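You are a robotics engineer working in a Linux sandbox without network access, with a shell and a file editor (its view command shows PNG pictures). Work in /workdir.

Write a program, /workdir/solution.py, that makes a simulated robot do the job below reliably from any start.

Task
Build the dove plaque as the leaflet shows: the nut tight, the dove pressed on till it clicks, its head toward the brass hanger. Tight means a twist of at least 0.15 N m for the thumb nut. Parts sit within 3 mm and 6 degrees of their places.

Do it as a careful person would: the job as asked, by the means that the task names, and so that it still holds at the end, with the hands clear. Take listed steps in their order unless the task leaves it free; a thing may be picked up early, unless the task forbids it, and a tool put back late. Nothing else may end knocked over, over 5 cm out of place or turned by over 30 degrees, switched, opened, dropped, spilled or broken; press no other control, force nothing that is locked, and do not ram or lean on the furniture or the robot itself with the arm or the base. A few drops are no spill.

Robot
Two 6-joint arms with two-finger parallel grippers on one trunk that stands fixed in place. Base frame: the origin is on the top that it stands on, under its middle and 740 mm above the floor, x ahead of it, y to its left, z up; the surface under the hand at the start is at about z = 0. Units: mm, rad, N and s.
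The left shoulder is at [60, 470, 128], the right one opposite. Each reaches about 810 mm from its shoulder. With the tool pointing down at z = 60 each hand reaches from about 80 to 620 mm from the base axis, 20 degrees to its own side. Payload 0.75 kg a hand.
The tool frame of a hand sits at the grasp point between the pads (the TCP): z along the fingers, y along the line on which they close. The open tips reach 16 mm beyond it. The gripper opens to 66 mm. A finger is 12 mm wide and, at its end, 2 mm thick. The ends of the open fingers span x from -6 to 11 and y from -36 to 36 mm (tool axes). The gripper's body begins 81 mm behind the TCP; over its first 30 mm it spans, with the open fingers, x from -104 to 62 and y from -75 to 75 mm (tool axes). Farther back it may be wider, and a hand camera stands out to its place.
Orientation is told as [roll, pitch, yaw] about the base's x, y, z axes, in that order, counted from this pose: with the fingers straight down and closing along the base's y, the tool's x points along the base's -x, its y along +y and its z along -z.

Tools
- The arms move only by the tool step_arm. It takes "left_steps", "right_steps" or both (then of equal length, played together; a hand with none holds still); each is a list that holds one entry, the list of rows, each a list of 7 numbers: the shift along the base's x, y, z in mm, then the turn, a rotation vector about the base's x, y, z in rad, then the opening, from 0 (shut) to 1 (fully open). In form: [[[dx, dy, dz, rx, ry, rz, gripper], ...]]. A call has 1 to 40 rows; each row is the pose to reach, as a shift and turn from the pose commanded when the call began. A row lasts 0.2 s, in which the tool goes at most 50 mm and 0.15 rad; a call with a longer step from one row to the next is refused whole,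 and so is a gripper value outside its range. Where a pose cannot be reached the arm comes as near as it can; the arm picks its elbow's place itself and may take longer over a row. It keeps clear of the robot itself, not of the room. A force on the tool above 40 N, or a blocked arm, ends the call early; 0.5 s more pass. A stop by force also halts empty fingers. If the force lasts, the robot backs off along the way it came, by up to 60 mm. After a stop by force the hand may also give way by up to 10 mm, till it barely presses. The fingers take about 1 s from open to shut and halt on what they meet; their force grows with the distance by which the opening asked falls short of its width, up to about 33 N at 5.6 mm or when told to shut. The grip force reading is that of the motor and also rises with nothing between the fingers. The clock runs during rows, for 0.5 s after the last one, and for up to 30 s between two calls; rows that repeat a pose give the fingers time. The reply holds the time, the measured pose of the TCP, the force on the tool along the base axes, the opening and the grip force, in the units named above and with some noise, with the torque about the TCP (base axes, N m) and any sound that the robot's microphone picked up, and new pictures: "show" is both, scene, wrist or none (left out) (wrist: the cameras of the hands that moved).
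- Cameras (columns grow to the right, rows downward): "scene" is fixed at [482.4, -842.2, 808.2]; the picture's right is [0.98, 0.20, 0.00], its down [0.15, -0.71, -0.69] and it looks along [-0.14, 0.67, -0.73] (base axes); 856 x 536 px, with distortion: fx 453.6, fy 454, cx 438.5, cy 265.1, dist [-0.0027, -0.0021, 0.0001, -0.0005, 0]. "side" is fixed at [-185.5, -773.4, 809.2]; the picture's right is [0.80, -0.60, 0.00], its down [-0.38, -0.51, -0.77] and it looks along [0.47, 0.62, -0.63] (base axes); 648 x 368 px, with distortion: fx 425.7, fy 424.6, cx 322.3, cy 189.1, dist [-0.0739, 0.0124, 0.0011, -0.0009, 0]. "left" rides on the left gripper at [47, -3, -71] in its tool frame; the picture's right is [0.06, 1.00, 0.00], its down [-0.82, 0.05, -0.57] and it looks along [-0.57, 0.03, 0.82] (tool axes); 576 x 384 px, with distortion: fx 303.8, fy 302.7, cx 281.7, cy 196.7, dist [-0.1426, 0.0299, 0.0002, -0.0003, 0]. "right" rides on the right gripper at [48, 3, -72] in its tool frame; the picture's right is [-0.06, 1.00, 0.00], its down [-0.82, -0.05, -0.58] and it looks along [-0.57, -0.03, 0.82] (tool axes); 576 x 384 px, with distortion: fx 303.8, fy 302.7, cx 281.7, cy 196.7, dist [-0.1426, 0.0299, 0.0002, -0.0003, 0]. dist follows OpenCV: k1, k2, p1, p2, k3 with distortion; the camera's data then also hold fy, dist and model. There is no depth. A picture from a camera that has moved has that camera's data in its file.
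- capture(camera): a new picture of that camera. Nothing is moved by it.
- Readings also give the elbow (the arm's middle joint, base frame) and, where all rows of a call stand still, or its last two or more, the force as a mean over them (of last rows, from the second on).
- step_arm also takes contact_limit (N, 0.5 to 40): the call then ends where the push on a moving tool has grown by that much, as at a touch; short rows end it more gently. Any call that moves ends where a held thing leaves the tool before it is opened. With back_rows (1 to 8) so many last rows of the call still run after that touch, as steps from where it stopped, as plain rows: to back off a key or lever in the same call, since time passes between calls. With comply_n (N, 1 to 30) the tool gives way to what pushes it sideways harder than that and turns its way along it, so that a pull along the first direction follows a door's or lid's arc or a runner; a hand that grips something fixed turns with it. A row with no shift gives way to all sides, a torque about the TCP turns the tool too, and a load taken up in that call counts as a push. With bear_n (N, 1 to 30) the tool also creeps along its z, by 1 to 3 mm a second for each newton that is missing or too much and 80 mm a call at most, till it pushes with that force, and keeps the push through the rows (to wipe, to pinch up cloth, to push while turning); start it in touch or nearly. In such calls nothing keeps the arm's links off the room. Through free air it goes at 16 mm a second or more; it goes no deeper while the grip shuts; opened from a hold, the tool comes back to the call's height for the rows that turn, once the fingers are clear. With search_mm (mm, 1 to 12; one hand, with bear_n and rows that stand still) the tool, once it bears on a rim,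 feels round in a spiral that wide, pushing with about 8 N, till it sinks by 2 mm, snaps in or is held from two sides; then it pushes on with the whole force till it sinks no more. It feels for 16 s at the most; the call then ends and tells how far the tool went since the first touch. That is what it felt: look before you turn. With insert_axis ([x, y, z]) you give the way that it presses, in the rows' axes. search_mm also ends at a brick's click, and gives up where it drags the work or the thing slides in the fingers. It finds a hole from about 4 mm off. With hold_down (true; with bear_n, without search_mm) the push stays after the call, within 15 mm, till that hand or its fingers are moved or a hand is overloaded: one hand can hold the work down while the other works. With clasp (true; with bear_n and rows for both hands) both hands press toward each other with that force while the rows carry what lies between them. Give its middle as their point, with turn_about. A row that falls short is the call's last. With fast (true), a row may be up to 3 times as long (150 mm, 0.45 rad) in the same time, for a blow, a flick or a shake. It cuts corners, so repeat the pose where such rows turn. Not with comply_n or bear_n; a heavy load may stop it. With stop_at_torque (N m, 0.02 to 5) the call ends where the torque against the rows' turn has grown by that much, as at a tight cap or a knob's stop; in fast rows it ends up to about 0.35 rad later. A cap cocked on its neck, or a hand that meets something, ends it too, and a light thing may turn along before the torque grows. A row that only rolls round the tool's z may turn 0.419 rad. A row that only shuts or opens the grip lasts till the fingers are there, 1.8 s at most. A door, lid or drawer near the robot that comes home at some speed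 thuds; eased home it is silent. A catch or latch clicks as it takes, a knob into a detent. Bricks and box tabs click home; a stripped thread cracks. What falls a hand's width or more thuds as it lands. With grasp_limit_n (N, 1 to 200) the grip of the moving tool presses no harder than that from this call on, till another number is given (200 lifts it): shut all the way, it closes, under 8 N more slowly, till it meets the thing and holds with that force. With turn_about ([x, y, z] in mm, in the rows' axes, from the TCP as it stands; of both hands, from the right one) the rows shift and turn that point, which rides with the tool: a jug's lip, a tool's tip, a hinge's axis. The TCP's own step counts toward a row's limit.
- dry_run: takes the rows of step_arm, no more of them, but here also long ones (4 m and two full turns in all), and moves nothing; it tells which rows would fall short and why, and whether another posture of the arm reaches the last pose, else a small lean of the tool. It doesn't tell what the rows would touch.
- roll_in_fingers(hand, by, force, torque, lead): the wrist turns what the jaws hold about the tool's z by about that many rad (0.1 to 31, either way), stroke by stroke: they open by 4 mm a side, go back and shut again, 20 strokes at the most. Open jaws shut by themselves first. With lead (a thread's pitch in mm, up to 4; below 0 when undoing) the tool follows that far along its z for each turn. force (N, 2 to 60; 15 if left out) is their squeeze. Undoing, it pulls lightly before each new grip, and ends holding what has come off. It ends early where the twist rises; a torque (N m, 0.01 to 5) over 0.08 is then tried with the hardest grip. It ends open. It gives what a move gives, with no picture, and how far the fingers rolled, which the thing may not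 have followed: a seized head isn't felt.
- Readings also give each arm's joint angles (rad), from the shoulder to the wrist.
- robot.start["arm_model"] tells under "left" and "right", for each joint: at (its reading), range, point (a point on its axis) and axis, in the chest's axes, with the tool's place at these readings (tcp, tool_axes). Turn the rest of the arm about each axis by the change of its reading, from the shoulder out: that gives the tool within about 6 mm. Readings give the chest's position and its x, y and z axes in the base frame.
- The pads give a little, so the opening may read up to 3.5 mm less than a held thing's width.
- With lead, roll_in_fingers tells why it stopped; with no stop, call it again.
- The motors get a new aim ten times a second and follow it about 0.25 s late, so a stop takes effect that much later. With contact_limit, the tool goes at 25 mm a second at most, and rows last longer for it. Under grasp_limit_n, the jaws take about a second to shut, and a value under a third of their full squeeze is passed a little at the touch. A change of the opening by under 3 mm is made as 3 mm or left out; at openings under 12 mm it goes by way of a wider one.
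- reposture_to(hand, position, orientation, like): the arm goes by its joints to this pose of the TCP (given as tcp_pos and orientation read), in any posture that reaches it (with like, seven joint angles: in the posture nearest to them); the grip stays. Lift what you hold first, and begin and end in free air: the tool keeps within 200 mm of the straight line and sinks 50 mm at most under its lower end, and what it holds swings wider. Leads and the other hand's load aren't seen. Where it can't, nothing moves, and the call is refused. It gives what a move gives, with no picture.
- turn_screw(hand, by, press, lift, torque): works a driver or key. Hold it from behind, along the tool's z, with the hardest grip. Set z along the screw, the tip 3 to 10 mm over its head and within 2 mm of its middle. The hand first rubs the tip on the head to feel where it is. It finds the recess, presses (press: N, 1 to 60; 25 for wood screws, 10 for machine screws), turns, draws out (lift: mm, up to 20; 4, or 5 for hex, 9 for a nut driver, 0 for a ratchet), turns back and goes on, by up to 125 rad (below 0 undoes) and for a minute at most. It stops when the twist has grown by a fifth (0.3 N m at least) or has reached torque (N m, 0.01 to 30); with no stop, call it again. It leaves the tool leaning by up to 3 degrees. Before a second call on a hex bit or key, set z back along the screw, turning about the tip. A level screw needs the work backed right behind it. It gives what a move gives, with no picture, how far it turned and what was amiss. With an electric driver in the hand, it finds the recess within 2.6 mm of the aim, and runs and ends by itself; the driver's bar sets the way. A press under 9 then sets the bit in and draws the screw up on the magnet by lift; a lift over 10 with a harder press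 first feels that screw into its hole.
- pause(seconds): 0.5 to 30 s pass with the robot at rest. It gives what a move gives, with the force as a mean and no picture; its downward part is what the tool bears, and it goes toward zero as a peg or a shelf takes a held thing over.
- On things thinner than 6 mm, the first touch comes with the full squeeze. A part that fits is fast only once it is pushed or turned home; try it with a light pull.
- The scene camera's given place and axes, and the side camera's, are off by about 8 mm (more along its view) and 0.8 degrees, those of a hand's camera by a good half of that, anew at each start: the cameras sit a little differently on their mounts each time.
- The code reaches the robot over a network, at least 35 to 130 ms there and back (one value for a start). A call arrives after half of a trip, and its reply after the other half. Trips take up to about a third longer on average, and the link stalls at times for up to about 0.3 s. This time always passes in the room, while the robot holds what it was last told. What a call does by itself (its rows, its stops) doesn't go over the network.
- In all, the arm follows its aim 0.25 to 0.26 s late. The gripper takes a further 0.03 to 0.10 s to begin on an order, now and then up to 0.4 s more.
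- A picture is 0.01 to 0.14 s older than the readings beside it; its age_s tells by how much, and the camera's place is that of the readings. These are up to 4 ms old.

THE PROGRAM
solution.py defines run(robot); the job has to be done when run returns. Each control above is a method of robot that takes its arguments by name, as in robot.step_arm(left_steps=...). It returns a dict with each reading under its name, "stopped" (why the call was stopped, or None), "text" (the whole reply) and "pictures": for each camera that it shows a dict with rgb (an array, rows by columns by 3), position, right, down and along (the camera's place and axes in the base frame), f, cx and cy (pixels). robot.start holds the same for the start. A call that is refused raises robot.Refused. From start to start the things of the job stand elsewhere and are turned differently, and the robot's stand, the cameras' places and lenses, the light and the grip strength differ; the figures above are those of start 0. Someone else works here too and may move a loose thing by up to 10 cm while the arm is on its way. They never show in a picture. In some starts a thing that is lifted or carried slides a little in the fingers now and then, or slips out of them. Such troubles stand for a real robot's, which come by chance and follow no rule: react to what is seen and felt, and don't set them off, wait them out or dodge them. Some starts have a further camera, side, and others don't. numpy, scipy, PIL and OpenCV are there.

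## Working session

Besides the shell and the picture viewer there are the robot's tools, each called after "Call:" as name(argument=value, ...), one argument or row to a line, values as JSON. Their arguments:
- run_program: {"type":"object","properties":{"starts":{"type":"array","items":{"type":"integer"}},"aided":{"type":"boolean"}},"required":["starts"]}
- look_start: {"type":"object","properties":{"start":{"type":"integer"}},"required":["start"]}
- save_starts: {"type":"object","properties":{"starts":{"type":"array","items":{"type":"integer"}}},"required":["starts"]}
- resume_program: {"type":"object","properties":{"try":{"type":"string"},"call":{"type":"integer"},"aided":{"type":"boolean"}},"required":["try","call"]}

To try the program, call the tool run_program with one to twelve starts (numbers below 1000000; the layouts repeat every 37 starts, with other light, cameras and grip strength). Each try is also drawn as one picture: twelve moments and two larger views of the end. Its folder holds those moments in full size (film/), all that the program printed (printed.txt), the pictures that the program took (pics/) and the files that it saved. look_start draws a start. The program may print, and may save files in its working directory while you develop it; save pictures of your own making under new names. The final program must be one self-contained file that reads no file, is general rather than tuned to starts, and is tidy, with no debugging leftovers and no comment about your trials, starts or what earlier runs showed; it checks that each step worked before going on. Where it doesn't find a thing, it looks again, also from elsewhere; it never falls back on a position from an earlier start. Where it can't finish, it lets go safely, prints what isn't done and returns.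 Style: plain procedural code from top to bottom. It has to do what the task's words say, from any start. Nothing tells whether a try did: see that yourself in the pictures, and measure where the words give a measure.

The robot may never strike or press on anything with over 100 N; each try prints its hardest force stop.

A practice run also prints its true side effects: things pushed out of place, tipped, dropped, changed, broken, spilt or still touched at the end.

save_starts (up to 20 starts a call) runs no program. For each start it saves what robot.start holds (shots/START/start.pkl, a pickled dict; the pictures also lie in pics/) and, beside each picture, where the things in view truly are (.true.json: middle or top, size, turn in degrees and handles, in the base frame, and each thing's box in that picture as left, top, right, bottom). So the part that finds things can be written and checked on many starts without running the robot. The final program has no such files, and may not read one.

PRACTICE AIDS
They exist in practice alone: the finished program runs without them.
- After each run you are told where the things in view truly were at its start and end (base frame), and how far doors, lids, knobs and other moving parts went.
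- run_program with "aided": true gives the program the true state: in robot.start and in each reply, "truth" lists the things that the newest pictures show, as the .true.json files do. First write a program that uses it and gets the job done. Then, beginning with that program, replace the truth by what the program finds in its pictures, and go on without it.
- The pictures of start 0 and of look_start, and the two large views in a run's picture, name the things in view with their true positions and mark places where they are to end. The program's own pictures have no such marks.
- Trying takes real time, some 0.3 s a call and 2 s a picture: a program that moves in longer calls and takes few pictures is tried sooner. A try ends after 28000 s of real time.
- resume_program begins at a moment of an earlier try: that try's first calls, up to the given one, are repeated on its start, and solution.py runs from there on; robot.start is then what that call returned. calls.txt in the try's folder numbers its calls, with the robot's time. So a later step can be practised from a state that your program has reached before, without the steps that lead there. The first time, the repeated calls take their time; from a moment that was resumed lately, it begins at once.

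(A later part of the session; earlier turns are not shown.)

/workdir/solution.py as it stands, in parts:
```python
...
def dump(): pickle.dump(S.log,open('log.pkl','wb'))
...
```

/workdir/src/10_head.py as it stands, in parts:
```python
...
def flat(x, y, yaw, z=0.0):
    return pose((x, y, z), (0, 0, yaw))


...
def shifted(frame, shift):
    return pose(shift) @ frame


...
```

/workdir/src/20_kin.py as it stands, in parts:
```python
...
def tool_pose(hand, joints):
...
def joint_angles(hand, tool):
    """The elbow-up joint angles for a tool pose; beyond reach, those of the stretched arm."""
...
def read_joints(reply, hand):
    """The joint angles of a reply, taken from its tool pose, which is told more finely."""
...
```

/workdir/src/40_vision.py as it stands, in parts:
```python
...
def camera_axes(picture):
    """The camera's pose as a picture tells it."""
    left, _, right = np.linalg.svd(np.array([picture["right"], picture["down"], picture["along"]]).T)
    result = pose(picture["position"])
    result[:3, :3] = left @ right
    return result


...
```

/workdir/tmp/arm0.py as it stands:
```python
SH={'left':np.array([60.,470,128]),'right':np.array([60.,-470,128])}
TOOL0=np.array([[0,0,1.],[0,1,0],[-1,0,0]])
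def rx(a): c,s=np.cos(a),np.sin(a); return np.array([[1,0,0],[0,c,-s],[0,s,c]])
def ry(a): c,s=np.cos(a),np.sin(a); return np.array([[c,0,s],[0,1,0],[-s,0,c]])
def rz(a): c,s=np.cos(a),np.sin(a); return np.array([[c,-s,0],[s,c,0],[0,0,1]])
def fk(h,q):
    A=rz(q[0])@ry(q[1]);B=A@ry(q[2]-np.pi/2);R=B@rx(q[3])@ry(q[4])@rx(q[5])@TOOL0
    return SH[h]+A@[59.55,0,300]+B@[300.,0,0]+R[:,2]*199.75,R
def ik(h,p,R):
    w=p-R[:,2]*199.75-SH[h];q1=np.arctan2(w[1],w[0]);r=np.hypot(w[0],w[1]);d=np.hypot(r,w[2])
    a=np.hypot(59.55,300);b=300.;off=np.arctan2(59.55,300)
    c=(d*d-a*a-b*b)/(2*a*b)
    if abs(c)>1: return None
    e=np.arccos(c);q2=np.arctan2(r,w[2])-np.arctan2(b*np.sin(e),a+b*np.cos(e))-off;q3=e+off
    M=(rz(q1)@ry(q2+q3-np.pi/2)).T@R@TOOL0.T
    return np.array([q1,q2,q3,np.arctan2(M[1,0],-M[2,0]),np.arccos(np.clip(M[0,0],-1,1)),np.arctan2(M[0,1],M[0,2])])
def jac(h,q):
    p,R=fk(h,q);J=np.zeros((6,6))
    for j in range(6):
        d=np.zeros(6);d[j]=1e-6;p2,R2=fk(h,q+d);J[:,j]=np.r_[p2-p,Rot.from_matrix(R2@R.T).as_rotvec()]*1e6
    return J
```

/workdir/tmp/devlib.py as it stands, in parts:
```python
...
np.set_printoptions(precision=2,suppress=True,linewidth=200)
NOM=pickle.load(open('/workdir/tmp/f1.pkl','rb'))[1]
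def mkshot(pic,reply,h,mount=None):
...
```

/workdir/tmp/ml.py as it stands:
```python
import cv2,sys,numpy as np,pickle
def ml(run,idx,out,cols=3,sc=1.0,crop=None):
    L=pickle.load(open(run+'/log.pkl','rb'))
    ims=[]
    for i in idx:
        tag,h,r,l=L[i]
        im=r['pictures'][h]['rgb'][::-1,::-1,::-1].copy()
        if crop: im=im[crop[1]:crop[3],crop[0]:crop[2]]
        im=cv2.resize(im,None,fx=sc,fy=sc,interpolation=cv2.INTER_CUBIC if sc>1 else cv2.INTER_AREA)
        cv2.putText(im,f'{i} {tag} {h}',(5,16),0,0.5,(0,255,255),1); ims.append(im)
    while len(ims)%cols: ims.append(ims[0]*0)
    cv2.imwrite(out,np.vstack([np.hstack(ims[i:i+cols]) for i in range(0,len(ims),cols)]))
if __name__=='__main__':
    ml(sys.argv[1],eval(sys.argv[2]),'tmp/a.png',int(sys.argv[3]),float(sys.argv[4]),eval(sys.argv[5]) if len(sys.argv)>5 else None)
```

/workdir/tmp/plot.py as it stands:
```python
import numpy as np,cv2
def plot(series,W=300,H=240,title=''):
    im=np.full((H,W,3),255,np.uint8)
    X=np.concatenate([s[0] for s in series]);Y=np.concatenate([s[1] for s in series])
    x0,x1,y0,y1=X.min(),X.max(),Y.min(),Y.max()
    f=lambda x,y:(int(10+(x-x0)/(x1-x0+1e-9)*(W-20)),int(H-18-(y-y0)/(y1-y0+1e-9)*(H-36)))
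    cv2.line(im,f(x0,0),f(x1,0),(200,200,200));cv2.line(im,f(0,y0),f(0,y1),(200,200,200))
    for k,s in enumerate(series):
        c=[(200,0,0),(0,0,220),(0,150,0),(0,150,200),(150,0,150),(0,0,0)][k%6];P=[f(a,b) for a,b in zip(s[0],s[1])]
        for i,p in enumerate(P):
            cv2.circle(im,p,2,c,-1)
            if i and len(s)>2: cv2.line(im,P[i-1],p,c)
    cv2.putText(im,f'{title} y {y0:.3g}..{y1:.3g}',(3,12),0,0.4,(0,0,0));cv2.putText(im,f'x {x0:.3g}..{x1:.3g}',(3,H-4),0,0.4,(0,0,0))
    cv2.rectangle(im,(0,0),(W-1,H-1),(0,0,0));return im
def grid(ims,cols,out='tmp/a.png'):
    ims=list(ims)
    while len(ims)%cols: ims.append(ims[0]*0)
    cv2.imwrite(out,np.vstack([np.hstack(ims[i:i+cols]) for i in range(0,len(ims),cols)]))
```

View /workdir/start0/pics/000_scene.png

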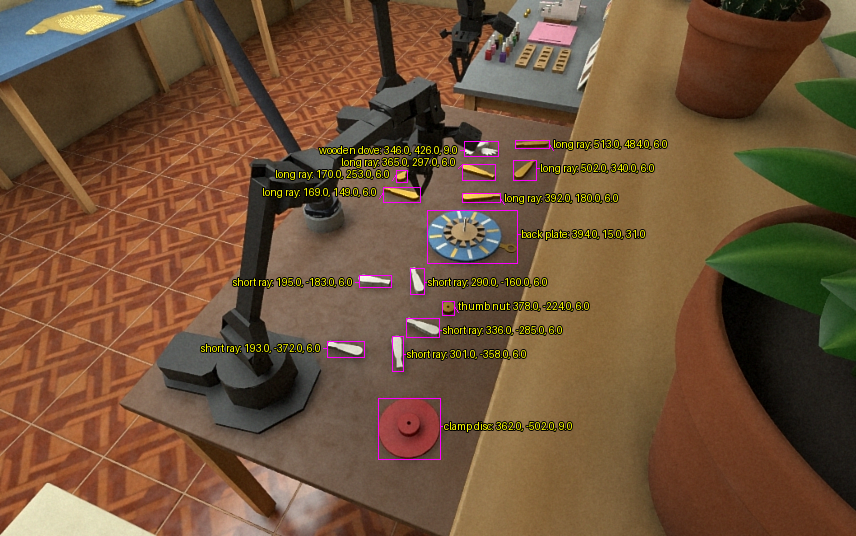

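```bash
cd /workdir && python3 -c "
import json,pickle
d=json.load(open('shots/0/pics/000_scene.true.json'))
print(d.keys())
for t in d['things']: print(t)
l=pickle.load(open('shots/0/start.pkl','rb'));print(l.keys());print(l['arm_model']['right'])
"; cat tmp/h2.py | head -60; ls pics | head
```

```text
dict_keys(['time_s', 'things'])
{'name': 'back plate', 'centre': [394.0, 15.0, 31.0], 'size': [190.0, 234.0, 61.0], 'yaw': -100.0, 'tilt': 0, 'foot_top_z': [0.0, 61.0], 'box': [427, 210, 517, 263]}
{'name': 'long ray', 'centre': [169.0, 149.0, 6.0], 'size': [107.0, 27.0, 12.0], 'yaw': -10.0, 'tilt': 0, 'foot_top_z': [0.0, 12.0], 'box': [383, 187, 420, 202]}
{'name': 'long ray', 'centre': [513.0, 484.0, 6.0], 'size': [107.0, 27.0, 12.0], 'yaw': 20.0, 'tilt': 0, 'foot_top_z': [0.0, 12.0], 'box': [515, 140, 549, 148]}
{'name': 'long ray', 'centre': [170.0, 253.0, 6.0], 'size': [107.0, 27.0, 12.0], 'yaw': -124.0, 'tilt': 0, 'foot_top_z': [0.0, 12.0], 'box': [396, 170, 407, 182]}
{'name': 'long ray', 'centre': [392.0, 180.0, 6.0], 'size': [107.0, 27.0, 12.0], 'yaw': -164.0, 'tilt': 0, 'foot_top_z': [0.0, 12.0], 'box': [462, 193, 500, 202]}
{'name': 'long ray', 'centre': [365.0, 297.0, 6.0], 'size': [107.0, 27.0, 12.0], 'yaw': 161.0, 'tilt': 0, 'foot_top_z': [0.0, 12.0], 'box': [462, 164, 495, 180]}
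{'name': 'long ray', 'centre': [502.0, 340.0, 6.0], 'size': [107.0, 27.0, 12.0], 'yaw': -115.0, 'tilt': 0, 'foot_top_z': [0.0, 12.0], 'box': [513, 160, 536, 180]}
{'name': 'short ray', 'centre': [336.0, -285.0, 6.0], 'size': [75.0, 21.0, 12.0], 'yaw': -13.0, 'tilt': 0, 'foot_top_z': [0.0, 12.0], 'box': [406, 318, 439, 337]}
{'name': 'short ray', 'centre': [290.0, -160.0, 6.0], 'size': [75.0, 21.0, 12.0], 'yaw': -61.0, 'tilt': 0, 'foot_top_z': [0.0, 12.0], 'box': [410, 268, 424, 294]}
{'name': 'short ray', 'centre': [195.0, -183.0, 6.0], 'size': [75.0, 21.0, 12.0], 'yaw': -179.0, 'tilt': 0, 'foot_top_z': [0.0, 12.0], 'box': [359, 275, 391, 287]}
{'name': 'short ray', 'centre': [301.0, -358.0, 6.0], 'size': [75.0, 21.0, 12.0], 'yaw': 112.0, 'tilt': 0, 'foot_top_z': [0.0, 12.0], 'box': [392, 336, 403, 371]}
{'name': 'short ray', 'centre': [542.0, -207.0, 6.0], 'size': [75.0, 21.0, 12.0], 'yaw': -98.0, 'tilt': 0, 'foot_top_z': [0.0, 12.0]}
{'name': 'short ray', 'centre': [193.0, -372.0, 6.0], 'size': [75.0, 21.0, 12.0], 'yaw': -4.0, 'tilt': 0, 'foot_top_z': [0.0, 12.0], 'box': [327, 341, 364, 357]}
{'name': 'clamp disc', 'centre': [362.0, -502.0, 9.0], 'size': [108.0, 108.0, 18.0], 'yaw': -45.0, 'tilt': 0, 'foot_top_z': [0.0, 18.0], 'box': [378, 398, 440, 459]}
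{'name': 'thumb nut', 'centre': [378.0, -224.0, 6.0], 'size': [28.0, 28.0, 11.0], 'yaw': -165.0, 'tilt': 0, 'foot_top_z': [0.0, 11.0], 'box': [442, 301, 454, 315]}
{'name': 'wooden dove', 'centre': [346.0, 426.0, 9.0], 'size': [115.0, 101.0, 18.0], 'yaw': -44.0, 'tilt': 0, 'foot_top_z': [0.0, 19.0], 'box': [464, 141, 498, 156]}
dict_keys(['stopped', 'text', 'clock', 'left_tcp_pos', 'left_orientation', 'left_contact_force', 'left_moment', 'left_finger_gap', 'left_gripper_force', 'left_joint angles', 'left_elbow', 'right_tcp_pos', 'right_orientation', 'right_contact_force', 'right_moment', 'right_finger_gap', 'right_gripper_force', 'right_joint angles', 'right_elbow', 'chest position', 'chest axes', 'pictures', 'arm_model'])
{'at': [1.07931, 0.45047, 0.0, 0.99728, 0.00052, 1.7092, 1.07861], 'range': [[-3.05433, 3.05433], [-1.81514, 1.22173], [0.0, 0.0], [0.03491, 3.10669], [-3.05433, 3.05433], [-1.8326, 2.19911], [-3.05433, 3.05433]], 'point': [[60.0, -470.0, -48.0], [60.0, -470.0, 0.0], [60.0, -470.0, 0.0], [146.9, -307.6, 244.2], [240.6, -132.6, 268.7], [287.4, -45.1, 281.0], [286.7, -46.5, 176.3]], 'axis': [[0.0, 0.0, 1.0], [-0.8816, 0.4719, 0.0], [0.0, 0.0, 0.0], [-0.8816, 0.4719, 0.0], [0.4684, 0.875, 0.1228], [-0.8817, 0.4719, 0.0005], [-0.0076, -0.0132, -0.9999]], 'slides': [False, False, False, False, False, False, False], 'tcp': [286.0, -47.7, 81.3], 'tool_axes': [[-1.0, 0.0001, 0.0068], [0.0, 0.9999, -0.0132], [-0.0068, -0.0132, -0.9999]]}
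import sys; sys.path.insert(0,'tmp')
from vis0 import *
exec(open('tmp/arm0.py').read())
s=27;hh='right'
a=np.radians(-12);c=np.array([236,-13,8])-22*np.array([np.cos(a),np.sin(a),0]);Tp=Tv(np.r_[c,0,0,a])
rec=[x for x in pickle.load(open(f'runs/005_start{s}/rec.pkl','rb'))[1:] if x[0]==hh][:-1]
q0=ik(hh,rec[0][1],rec[0][2]);np.set_printoptions(precision=1)
Tm=None
for k,(h,p,R,r) in enumerate(rec[:60]):
    qc=ik(h,p,R);qm=ik(h,np.array(r[h+'_tcp_pos']),ori2R(r[h+'_orientation']));qj=np.array(r[h+'_joint angles'])[[0,1,3,4,5,6]]
    out=''
    if r['pictures']:
        pic=r['pictures'][h];T,n,e=fit_plate0(pic,Tp);Tc=Tp@inv(T)
        if Tm is None: Tm=inv(T_(ori2R(r[h+'_orientation']),r[h+'_tcp_pos']))@Tc
        Tt=Tc@inv(Tm);Tn=camT(pic);qn=ik(h,*(lambda T:(T[:3,3],T[:3,:3]))(Tn@inv(T_(R0@Tn[:3,:3]*0+ (ori2R(r[h+'_orientation']).T@Tn[:3,:3]),[47.1,4.5,-71.4]))))
        out=f'{1000*(ik(h,Tt[:3,3],Tt[:3,:3])-q0)} dcam {Tc[:3,3]-Tn[:3,3]} dt {Tt[:3,3]-r[h+"_tcp_pos"]}'
    print(k,round(1000*(qc-q0)[0]),np.round(1000*(qj-q0)).astype(int),1000*(qm-q0),out)
```

```bash
cd /workdir && python3 tmp/ml.py runs/004_start27 "[0,4,8,12,15,18,22,24,30]" 3 0.9 && echo ok
```

```text
ok
```

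View /workdir/tmp/a.png

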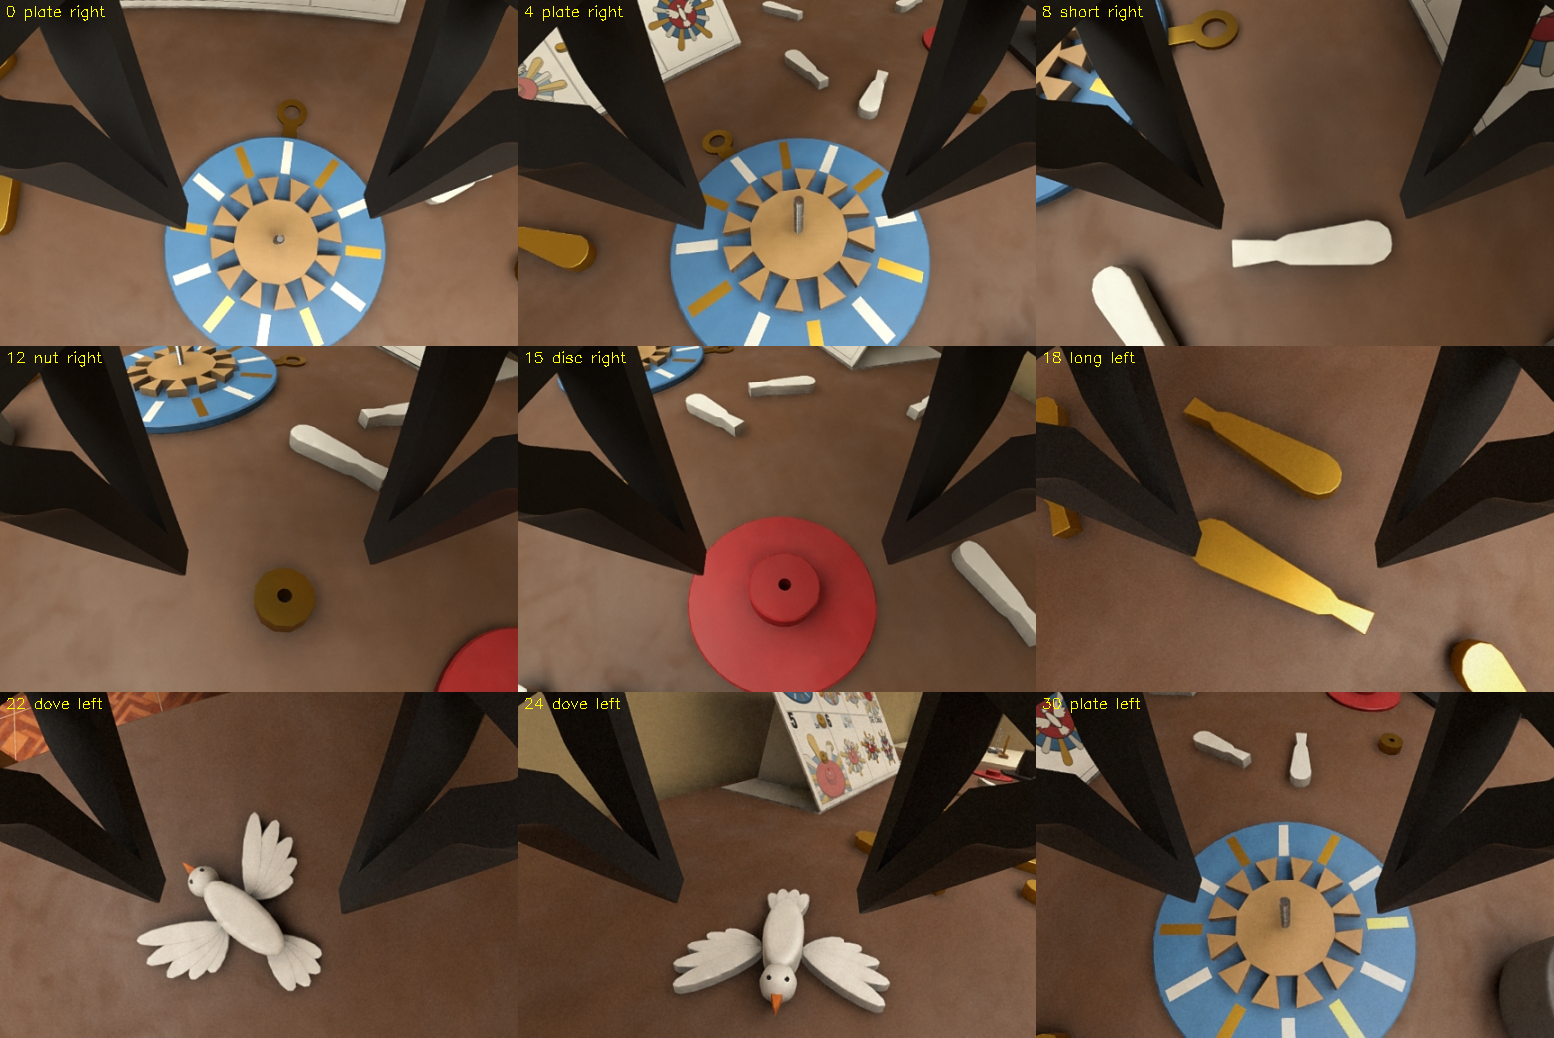

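```bash
cd /workdir && mkdir -p dev && cat > dev/exp1.py <<'EOF'

import pickle
def run(robot):
    st={h:read_joints(robot.start,h) for h in HANDS}
    cmd={}
    for h in HANDS:
        T=tool_pose(h,st[h]);T[:3,:3]=DOWN[:3,:3];cmd[h]=T
    rec=[]
    def send(h,qs,tag=None,**kw):
        rows=[]
        for q in qs:
            T=tool_pose(h,q)
            rows.append([*map(float,T[:3,3]-cmd[h][:3,3]),*map(float,Rotation.from_matrix(T[:3,:3]@cmd[h][:3,:3].T).as_rotvec()),1.0])
        r=robot.step_arm(**{h+'_steps':[rows]},show='none',**kw)
        cmd[h]=T
        rec.append((tag,h,np.array(q),read_joints(r,h),r['stopped'],r['clock'],r[h+'_contact_force']))
        return r
    def go(h,q,n=None,tag=None,hold=0):
        q0=joint_angles(h,cmd[h])
        if n is None: n=int(max(np.abs(q-q0).max()/0.06,1))+1
        while n>40:
            send(h,[q0+(q-q0)*i/n for i in range(1,41)]);q0=q0+(q-q0)*40/n;n-=40
        return send(h,[q0+(q-q0)*min(i,n)/n for i in range(1,n+1+hold)],tag)
    go('left',joint_angles('left',flat(330,400,0,300)@DOWN))
    h='right'
    rng=np.random.default_rng(0)
    for P in ((235,-70,110),(280,50,110)):
        q0=joint_angles(h,flat(P[0],P[1],0.5,P[2])@DOWN)
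        go(h,q0)
        for name,A,n in (('a',[20,70,40,30,40,30],1),('b',[20,70,40,30,40,30],3),('c',[12,55,28,16,28,16],1),('d',[40,90,70,60,70,60],2)):
            A=np.array(A)/1000
            for k in range(12):
                d=rng.uniform(-.005,.005,6)
                go(h,q0+d-A,2)
                go(h,q0+d,n,tag=(P,name))
        # dither
        for name,amp in (('dith1',[6,30,14,8,16,8]),('dith2',[10,40,22,14,26,14])):
            for k in range(12):
                d=rng.uniform(-.005,.005,6)
                send(h,[q0+d+np.array(amp)/1000*(-1)**i*(1-i/14) for i in range(15)],tag=(P,name))
    pickle.dump(rec,open('rec.pkl','wb'))
EOF
cat > mk.sh <<'EOF'
#!/bin/bash
# usage: mk.sh [tail files]  -> solution.py = src/* + tails
cd /workdir; cat src/*.py "$@" > solution.py; python3 -m py_compile solution.py && wc -l solution.py
EOF
chmod +x mk.sh; ./mk.sh dev/exp1.py
```

```text
527 solution.py
```

Call:
run_program(
  starts=[27,33],
  aided=true,
)

```text
start 27: the program crashed; ended at 7 s after 4 calls; force stops 0; side effects: none; picture: runs/006_start27/film.png
truly, at the start (base frame, mm): back plate middle [236.0, -13.0, 31.0], turned -102.0 degrees; long ray middle [48.0, 105.0, 6.0], turned -145.0 degrees; long ray middle [80.0, 329.0, 6.0], turned -26.0 degrees; long ray middle [235.0, 318.0, 6.0], turned 1.0 degrees; long ray middle [369.0, 138.0, 6.0], turned -150.0 degrees; long ray middle [401.0, 325.0, 6.0], turned -36.0 degrees; long ray middle [281.0, 254.0, 6.0], turned 177.0 degrees; short ray middle [340.0, -177.0, 6.0], turned -18.0 degrees; short ray middle [-44.0, -158.0, 6.0], turned -52.0 degrees; short ray middle [325.0, -451.0, 6.0], turned 83.0 degrees; short ray middle [252.0, -186.0, 6.0], turned 105.0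 degrees; short ray middle [33.0, -346.0, 6.0], turned -11.0 degrees; short ray middle [472.0, -285.0, 6.0], turned 2.0 degrees; clamp disc middle [209.0, -371.0, 9.0], turned 97.0 degrees; thumb nut middle [160.0, -248.0, 6.0], turned -113.0 degrees; wooden dove middle [446.0, 464.0, 9.0], turned 23.0 degrees
truly, at the end (base frame, mm): back plate middle [236.0, -13.0, 31.0], turned -102.0 degrees; long ray middle [48.0, 105.0, 6.0], turned -145.0 degrees; long ray middle [80.0, 329.0, 6.0], turned -26.0 degrees; long ray middle [235.0, 318.0, 6.0], turned 1.0 degrees; long ray middle [369.0, 138.0, 6.0], turned -150.0 degrees; long ray middle [401.0, 325.0, 6.0], turned -36.0 degrees; long ray middle [281.0, 254.0, 6.0], turned 177.0 degrees; short ray middle [340.0, -177.0, 6.0], turned -18.0 degrees; short ray middle [-44.0, -158.0, 6.0], turned -52.0 degrees; short ray middle [325.0, -451.0, 6.0], turned 83.0 degrees; short ray middle [252.0, -186.0, 6.0], turned 105.0 degrees; short ray middle [33.0, -346.0, 6.0], turned -11.0 degrees; short ray middle [472.0, -285.0, 6.0], turned 2.0 degrees; clamp disc middle [209.0, -371.0, 9.0], turned 97.0 degrees; thumb nut middle [160.0, -248.0, 6.0], turned -113.0 degrees; wooden dove middle [446.0, 464.0, 9.0], turned 23.0 degrees
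Traceback (most recent call last):
  File "solution.py", line 521, in run
    go(h,q0+d,n,tag=(P,name))
    ~~^^^^^^^^^^^^^^^^^^^^^^^
  File "solution.py", line 509, in go
    return send(h,[q0+(q-q0)*min(i,n)/n for i in range(1,n+1+hold)],tag)
  File "solution.py", line 500, in send
    r=robot.step_arm(**{h+'_steps':[rows]},show='none',**kw)
Refused: row 1 steps farther than a row can; nothing moved

start 33: the program crashed; ended at 6 s after 4 calls; force stops 0; side effects: none; picture: runs/006_start33/film.png
truly, at the start (base frame, mm): back plate middle [236.0, 3.0, 31.0], turned 24.0 degrees; long ray middle [330.0, 318.0, 6.0], turned -166.0 degrees; long ray middle [192.0, 183.0, 6.0], turned 16.0 degrees; long ray middle [94.0, 258.0, 6.0], turned -5.0 degrees; long ray middle [416.0, 96.0, 6.0], turned 13.0 degrees; long ray middle [311.0, 246.0, 6.0], turned -13.0 degrees; long ray middle [445.0, 222.0, 6.0], turned 89.0 degrees; short ray middle [322.0, -266.0, 6.0], turned -147.0 degrees; short ray middle [122.0, -277.0, 6.0], turned -7.0 degrees; short ray middle [582.0, -350.0, 6.0], turned -79.0 degrees; short ray middle [433.0, -267.0, 6.0], turned 56.0 degrees; short ray middle [420.0, 12.0, 6.0], turned 126.0 degrees; short ray middle [425.0, -163.0, 6.0], turned 162.0 degrees; clamp disc middle [464.0, -464.0, 9.0], turned -40.0 degrees; thumb nut middle [515.0, -316.0, 6.0], turned -63.0 degrees; wooden dove middle [251.0, 423.0, 9.0], turned 67.0 degrees
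truly, at the end (base frame, mm): back plate middle [149.0, -39.0, 31.0], turned 16.0 degrees; long ray middle [330.0, 318.0, 6.0], turned -166.0 degrees; long ray middle [192.0, 183.0, 6.0], turned 16.0 degrees; long ray middle [94.0, 258.0, 6.0], turned -5.0 degrees; long ray middle [416.0, 96.0, 6.0], turned 13.0 degrees; long ray middle [311.0, 246.0, 6.0], turned -13.0 degrees; long ray middle [445.0, 222.0, 6.0], turned 89.0 degrees; short ray middle [322.0, -266.0, 6.0], turned -147.0 degrees; short ray middle [122.0, -277.0, 6.0], turned -7.0 degrees; short ray middle [582.0, -350.0, 6.0], turned -79.0 degrees; short ray middle [433.0, -267.0, 6.0], turned 56.0 degrees; short ray middle [420.0, 12.0, 6.0], turned 126.0 degrees; short ray middle [425.0, -163.0, 6.0], turned 162.0 degrees; clamp disc middle [464.0, -464.0, 9.0], turned -40.0 degrees; thumb nut middle [515.0, -316.0, 6.0], turned -63.0 degrees; wooden dove middle [251.0, 423.0, 9.0], turned 67.0 degrees
Traceback (most recent call last):
  File "solution.py", line 521, in run
    go(h,q0+d,n,tag=(P,name))
    ~~^^^^^^^^^^^^^^^^^^^^^^^
  File "solution.py", line 509, in go
    return send(h,[q0+(q-q0)*min(i,n)/n for i in range(1,n+1+hold)],tag)
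  File "solution.py", line 500, in send
    r=robot.step_arm(**{h+'_steps':[rows]},show='none',**kw)
Refused: row 1 steps farther than a row can; nothing moved
```

```bash
cd /workdir && python3 - <<'EOF'
s=open('dev/exp1.py').read()
s=s.replace("('a',[20,70,40,30,40,30],1)","('a',[20,60,30,20,40,30],1)").replace("('d',[40,90,70,60,70,60],2)","('d',[40,90,60,50,70,60],2)")
s=s.replace("        while n>40:","        A,B=tool_pose(h,q0),tool_pose(h,q);n=max(n,int(max(norm(A[:3,3]-B[:3,3])/49,norm(six(inv(A)@B)[3:])/.148))+1)\n        while n>40:")
s=s.replace("np.array(amp)/1000*(-1)**i","np.array(amp)*np.array([1,1,-1,1,1,1])/1000*(-1)**i")
s=s.replace("            for k in range(12):\n                d=rng.uniform(-.005,.005,6)\n                send","            for k in range(12):\n                d=rng.uniform(-.005,.005,6)\n                send")
open('dev/exp1.py','w').write(s)
EOF
./mk.sh dev/exp1.py
```

```text
528 solution.py
```

Call:
run_program(
  starts=[27],
  aided=true,
)

```text
start 27: the program ran to its end; ended at 363 s after 243 calls; force stops 0; side effects: none; picture: runs/007_start27/film.png
truly, at the start (base frame, mm): back plate middle [236.0, -13.0, 31.0], turned -102.0 degrees; long ray middle [48.0, 105.0, 6.0], turned -145.0 degrees; long ray middle [80.0, 329.0, 6.0], turned -26.0 degrees; long ray middle [235.0, 318.0, 6.0], turned 1.0 degrees; long ray middle [369.0, 138.0, 6.0], turned -150.0 degrees; long ray middle [401.0, 325.0, 6.0], turned -36.0 degrees; long ray middle [281.0, 254.0, 6.0], turned 177.0 degrees; short ray middle [340.0, -177.0, 6.0], turned -18.0 degrees; short ray middle [-44.0, -158.0, 6.0], turned -52.0 degrees; short ray middle [325.0, -451.0, 6.0], turned 83.0 degrees; short ray middle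 [252.0, -186.0, 6.0], turned 105.0 degrees; short ray middle [33.0, -346.0, 6.0], turned -11.0 degrees; short ray middle [472.0, -285.0, 6.0], turned 2.0 degrees; clamp disc middle [209.0, -371.0, 9.0], turned 97.0 degrees; thumb nut middle [160.0, -248.0, 6.0], turned -113.0 degrees; wooden dove middle [446.0, 464.0, 9.0], turned 23.0 degrees
truly, at the end (base frame, mm): back plate middle [236.0, -13.0, 31.0], turned -102.0 degrees; long ray middle [48.0, 105.0, 6.0], turned -145.0 degrees; long ray middle [80.0, 329.0, 6.0], turned -26.0 degrees; long ray middle [235.0, 318.0, 6.0], turned 1.0 degrees; long ray middle [369.0, 138.0, 6.0], turned -150.0 degrees; long ray middle [401.0, 325.0, 6.0], turned -36.0 degrees; long ray middle [281.0, 254.0, 6.0], turned 177.0 degrees; short ray middle [340.0, -177.0, 6.0], turned -18.0 degrees; short ray middle [-44.0, -158.0, 6.0], turned -52.0 degrees; short ray middle [325.0, -451.0, 6.0], turned 83.0 degrees; short ray middle [252.0, -186.0, 6.0], turned 105.0 degrees; short ray middle [33.0, -346.0, 6.0], turned -11.0 degrees; short ray middle [472.0, -285.0, 6.0], turned 2.0 degrees; clamp disc middle [209.0, -371.0, 9.0], turned 97.0 degrees; thumb nut middle [160.0, -248.0, 6.0], turned -113.0 degrees; wooden dove middle [446.0, 464.0, 9.0], turned 23.0 degrees
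```

```bash
cd /workdir && cat > tmp/e1.py <<'EOF'
exec(open('tmp/devlib.py').read())
rec=pickle.load(open(glob.glob('runs/007_start27/**/rec.pkl',recursive=True)[0],'rb'))
from collections import defaultdict
D=defaultdict(list)
for tag,h,qc,q,st,t,F in rec:
    if tag: D[tag].append((qc,q))
np.set_printoptions(precision=1)
for k,v in D.items():
    v=np.array(v);lag=(v[:,0]-v[:,1])*1000
    P=np.array([tool_pose('right',q)[:3,3]-tool_pose('right',c)[:3,3] for c,q in v])
    print(k,'mean',lag.mean(0),'sd',lag.std(0),'tcp sd',P.std(0))
EOF
python3 tmp/e1.py
```

```text
((235, -70, 110), 'a') mean [ 3.6 20.8  3.9 -0.5 -8.3  6.4] sd [2.4 3.4 4.7 2.2 3.  4.1] tcp sd [1.1 0.7 0.7]
((235, -70, 110), 'b') mean [ 5.6 18.3  5.3 -1.2 -9.4  7.7] sd [1.6 3.7 5.1 1.8 3.5 2.7] tcp sd [0.3 0.9 0.9]
((235, -70, 110), 'c') mean [ 3.7 17.4  7.6 -0.5 -9.3  5.2] sd [2.3 3.3 4.9 2.3 3.5 3.7] tcp sd [0.8 0.8 1.1]
((235, -70, 110), 'd') mean [ 4.5 15.7  9.  -0.7 -8.6  7.2] sd [3.2 4.3 6.4 1.7 3.1 3.8] tcp sd [1.2 1.3 0.9]
((235, -70, 110), 'dith1') mean [  3.1  -5.7  -1.9  -4.3 -14.1   5.4] sd [1.  2.7 1.4 1.3 1.8 1.4] tcp sd [0.4 0.6 1.2]
((235, -70, 110), 'dith2') mean [  2.7  -6.3  -3.   -4.1 -14.7   4.9] sd [1.3 1.6 1.7 1.1 1.6 2.2] tcp sd [0.5 0.5 0.5]
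((280, 50, 110), 'a') mean [ 3.8 12.6 -4.7 -0.7 -0.3  5.8] sd [ 2.2  6.  12.1  1.3  8.7  3.2] tcp sd [1.4 0.8 1.2]
((280, 50, 110), 'b') mean [ 4.7  8.5  1.3 -2.  -4.2  8. ] sd [ 1.6  5.5 11.5  2.1  7.2  2. ] tcp sd [0.8 0.7 1.1]
((280, 50, 110), 'c') mean [ 3.5  9.8  0.4 -0.9 -2.9  5.2] sd [ 1.2  7.8 14.6  1.8  9.1  2.8] tcp sd [0.8 0.7 1.4]
((280, 50, 110), 'd') mean [ 3.2 12.4 -6.   0.1 -0.3  5.6] sd [ 1.9  9.1 19.5  1.9 11.8  2.9] tcp sd [1.2 1.3 2.2]
((280, 50, 110), 'dith1') mean [  0.6  -7.2 -14.8  -3.1  -3.6   1.2] sd [1.1 5.5 8.2 1.4 5.1 2.1] tcp sd [0.6 0.6 3.5]
((280, 50, 110), 'dith2') mean [  0.7 -12.6 -10.4  -3.1  -6.2   1.3] sd [1.1 3.9 7.  1.8 4.1 1.9] tcp sd [0.5 0.7 2.8]
```

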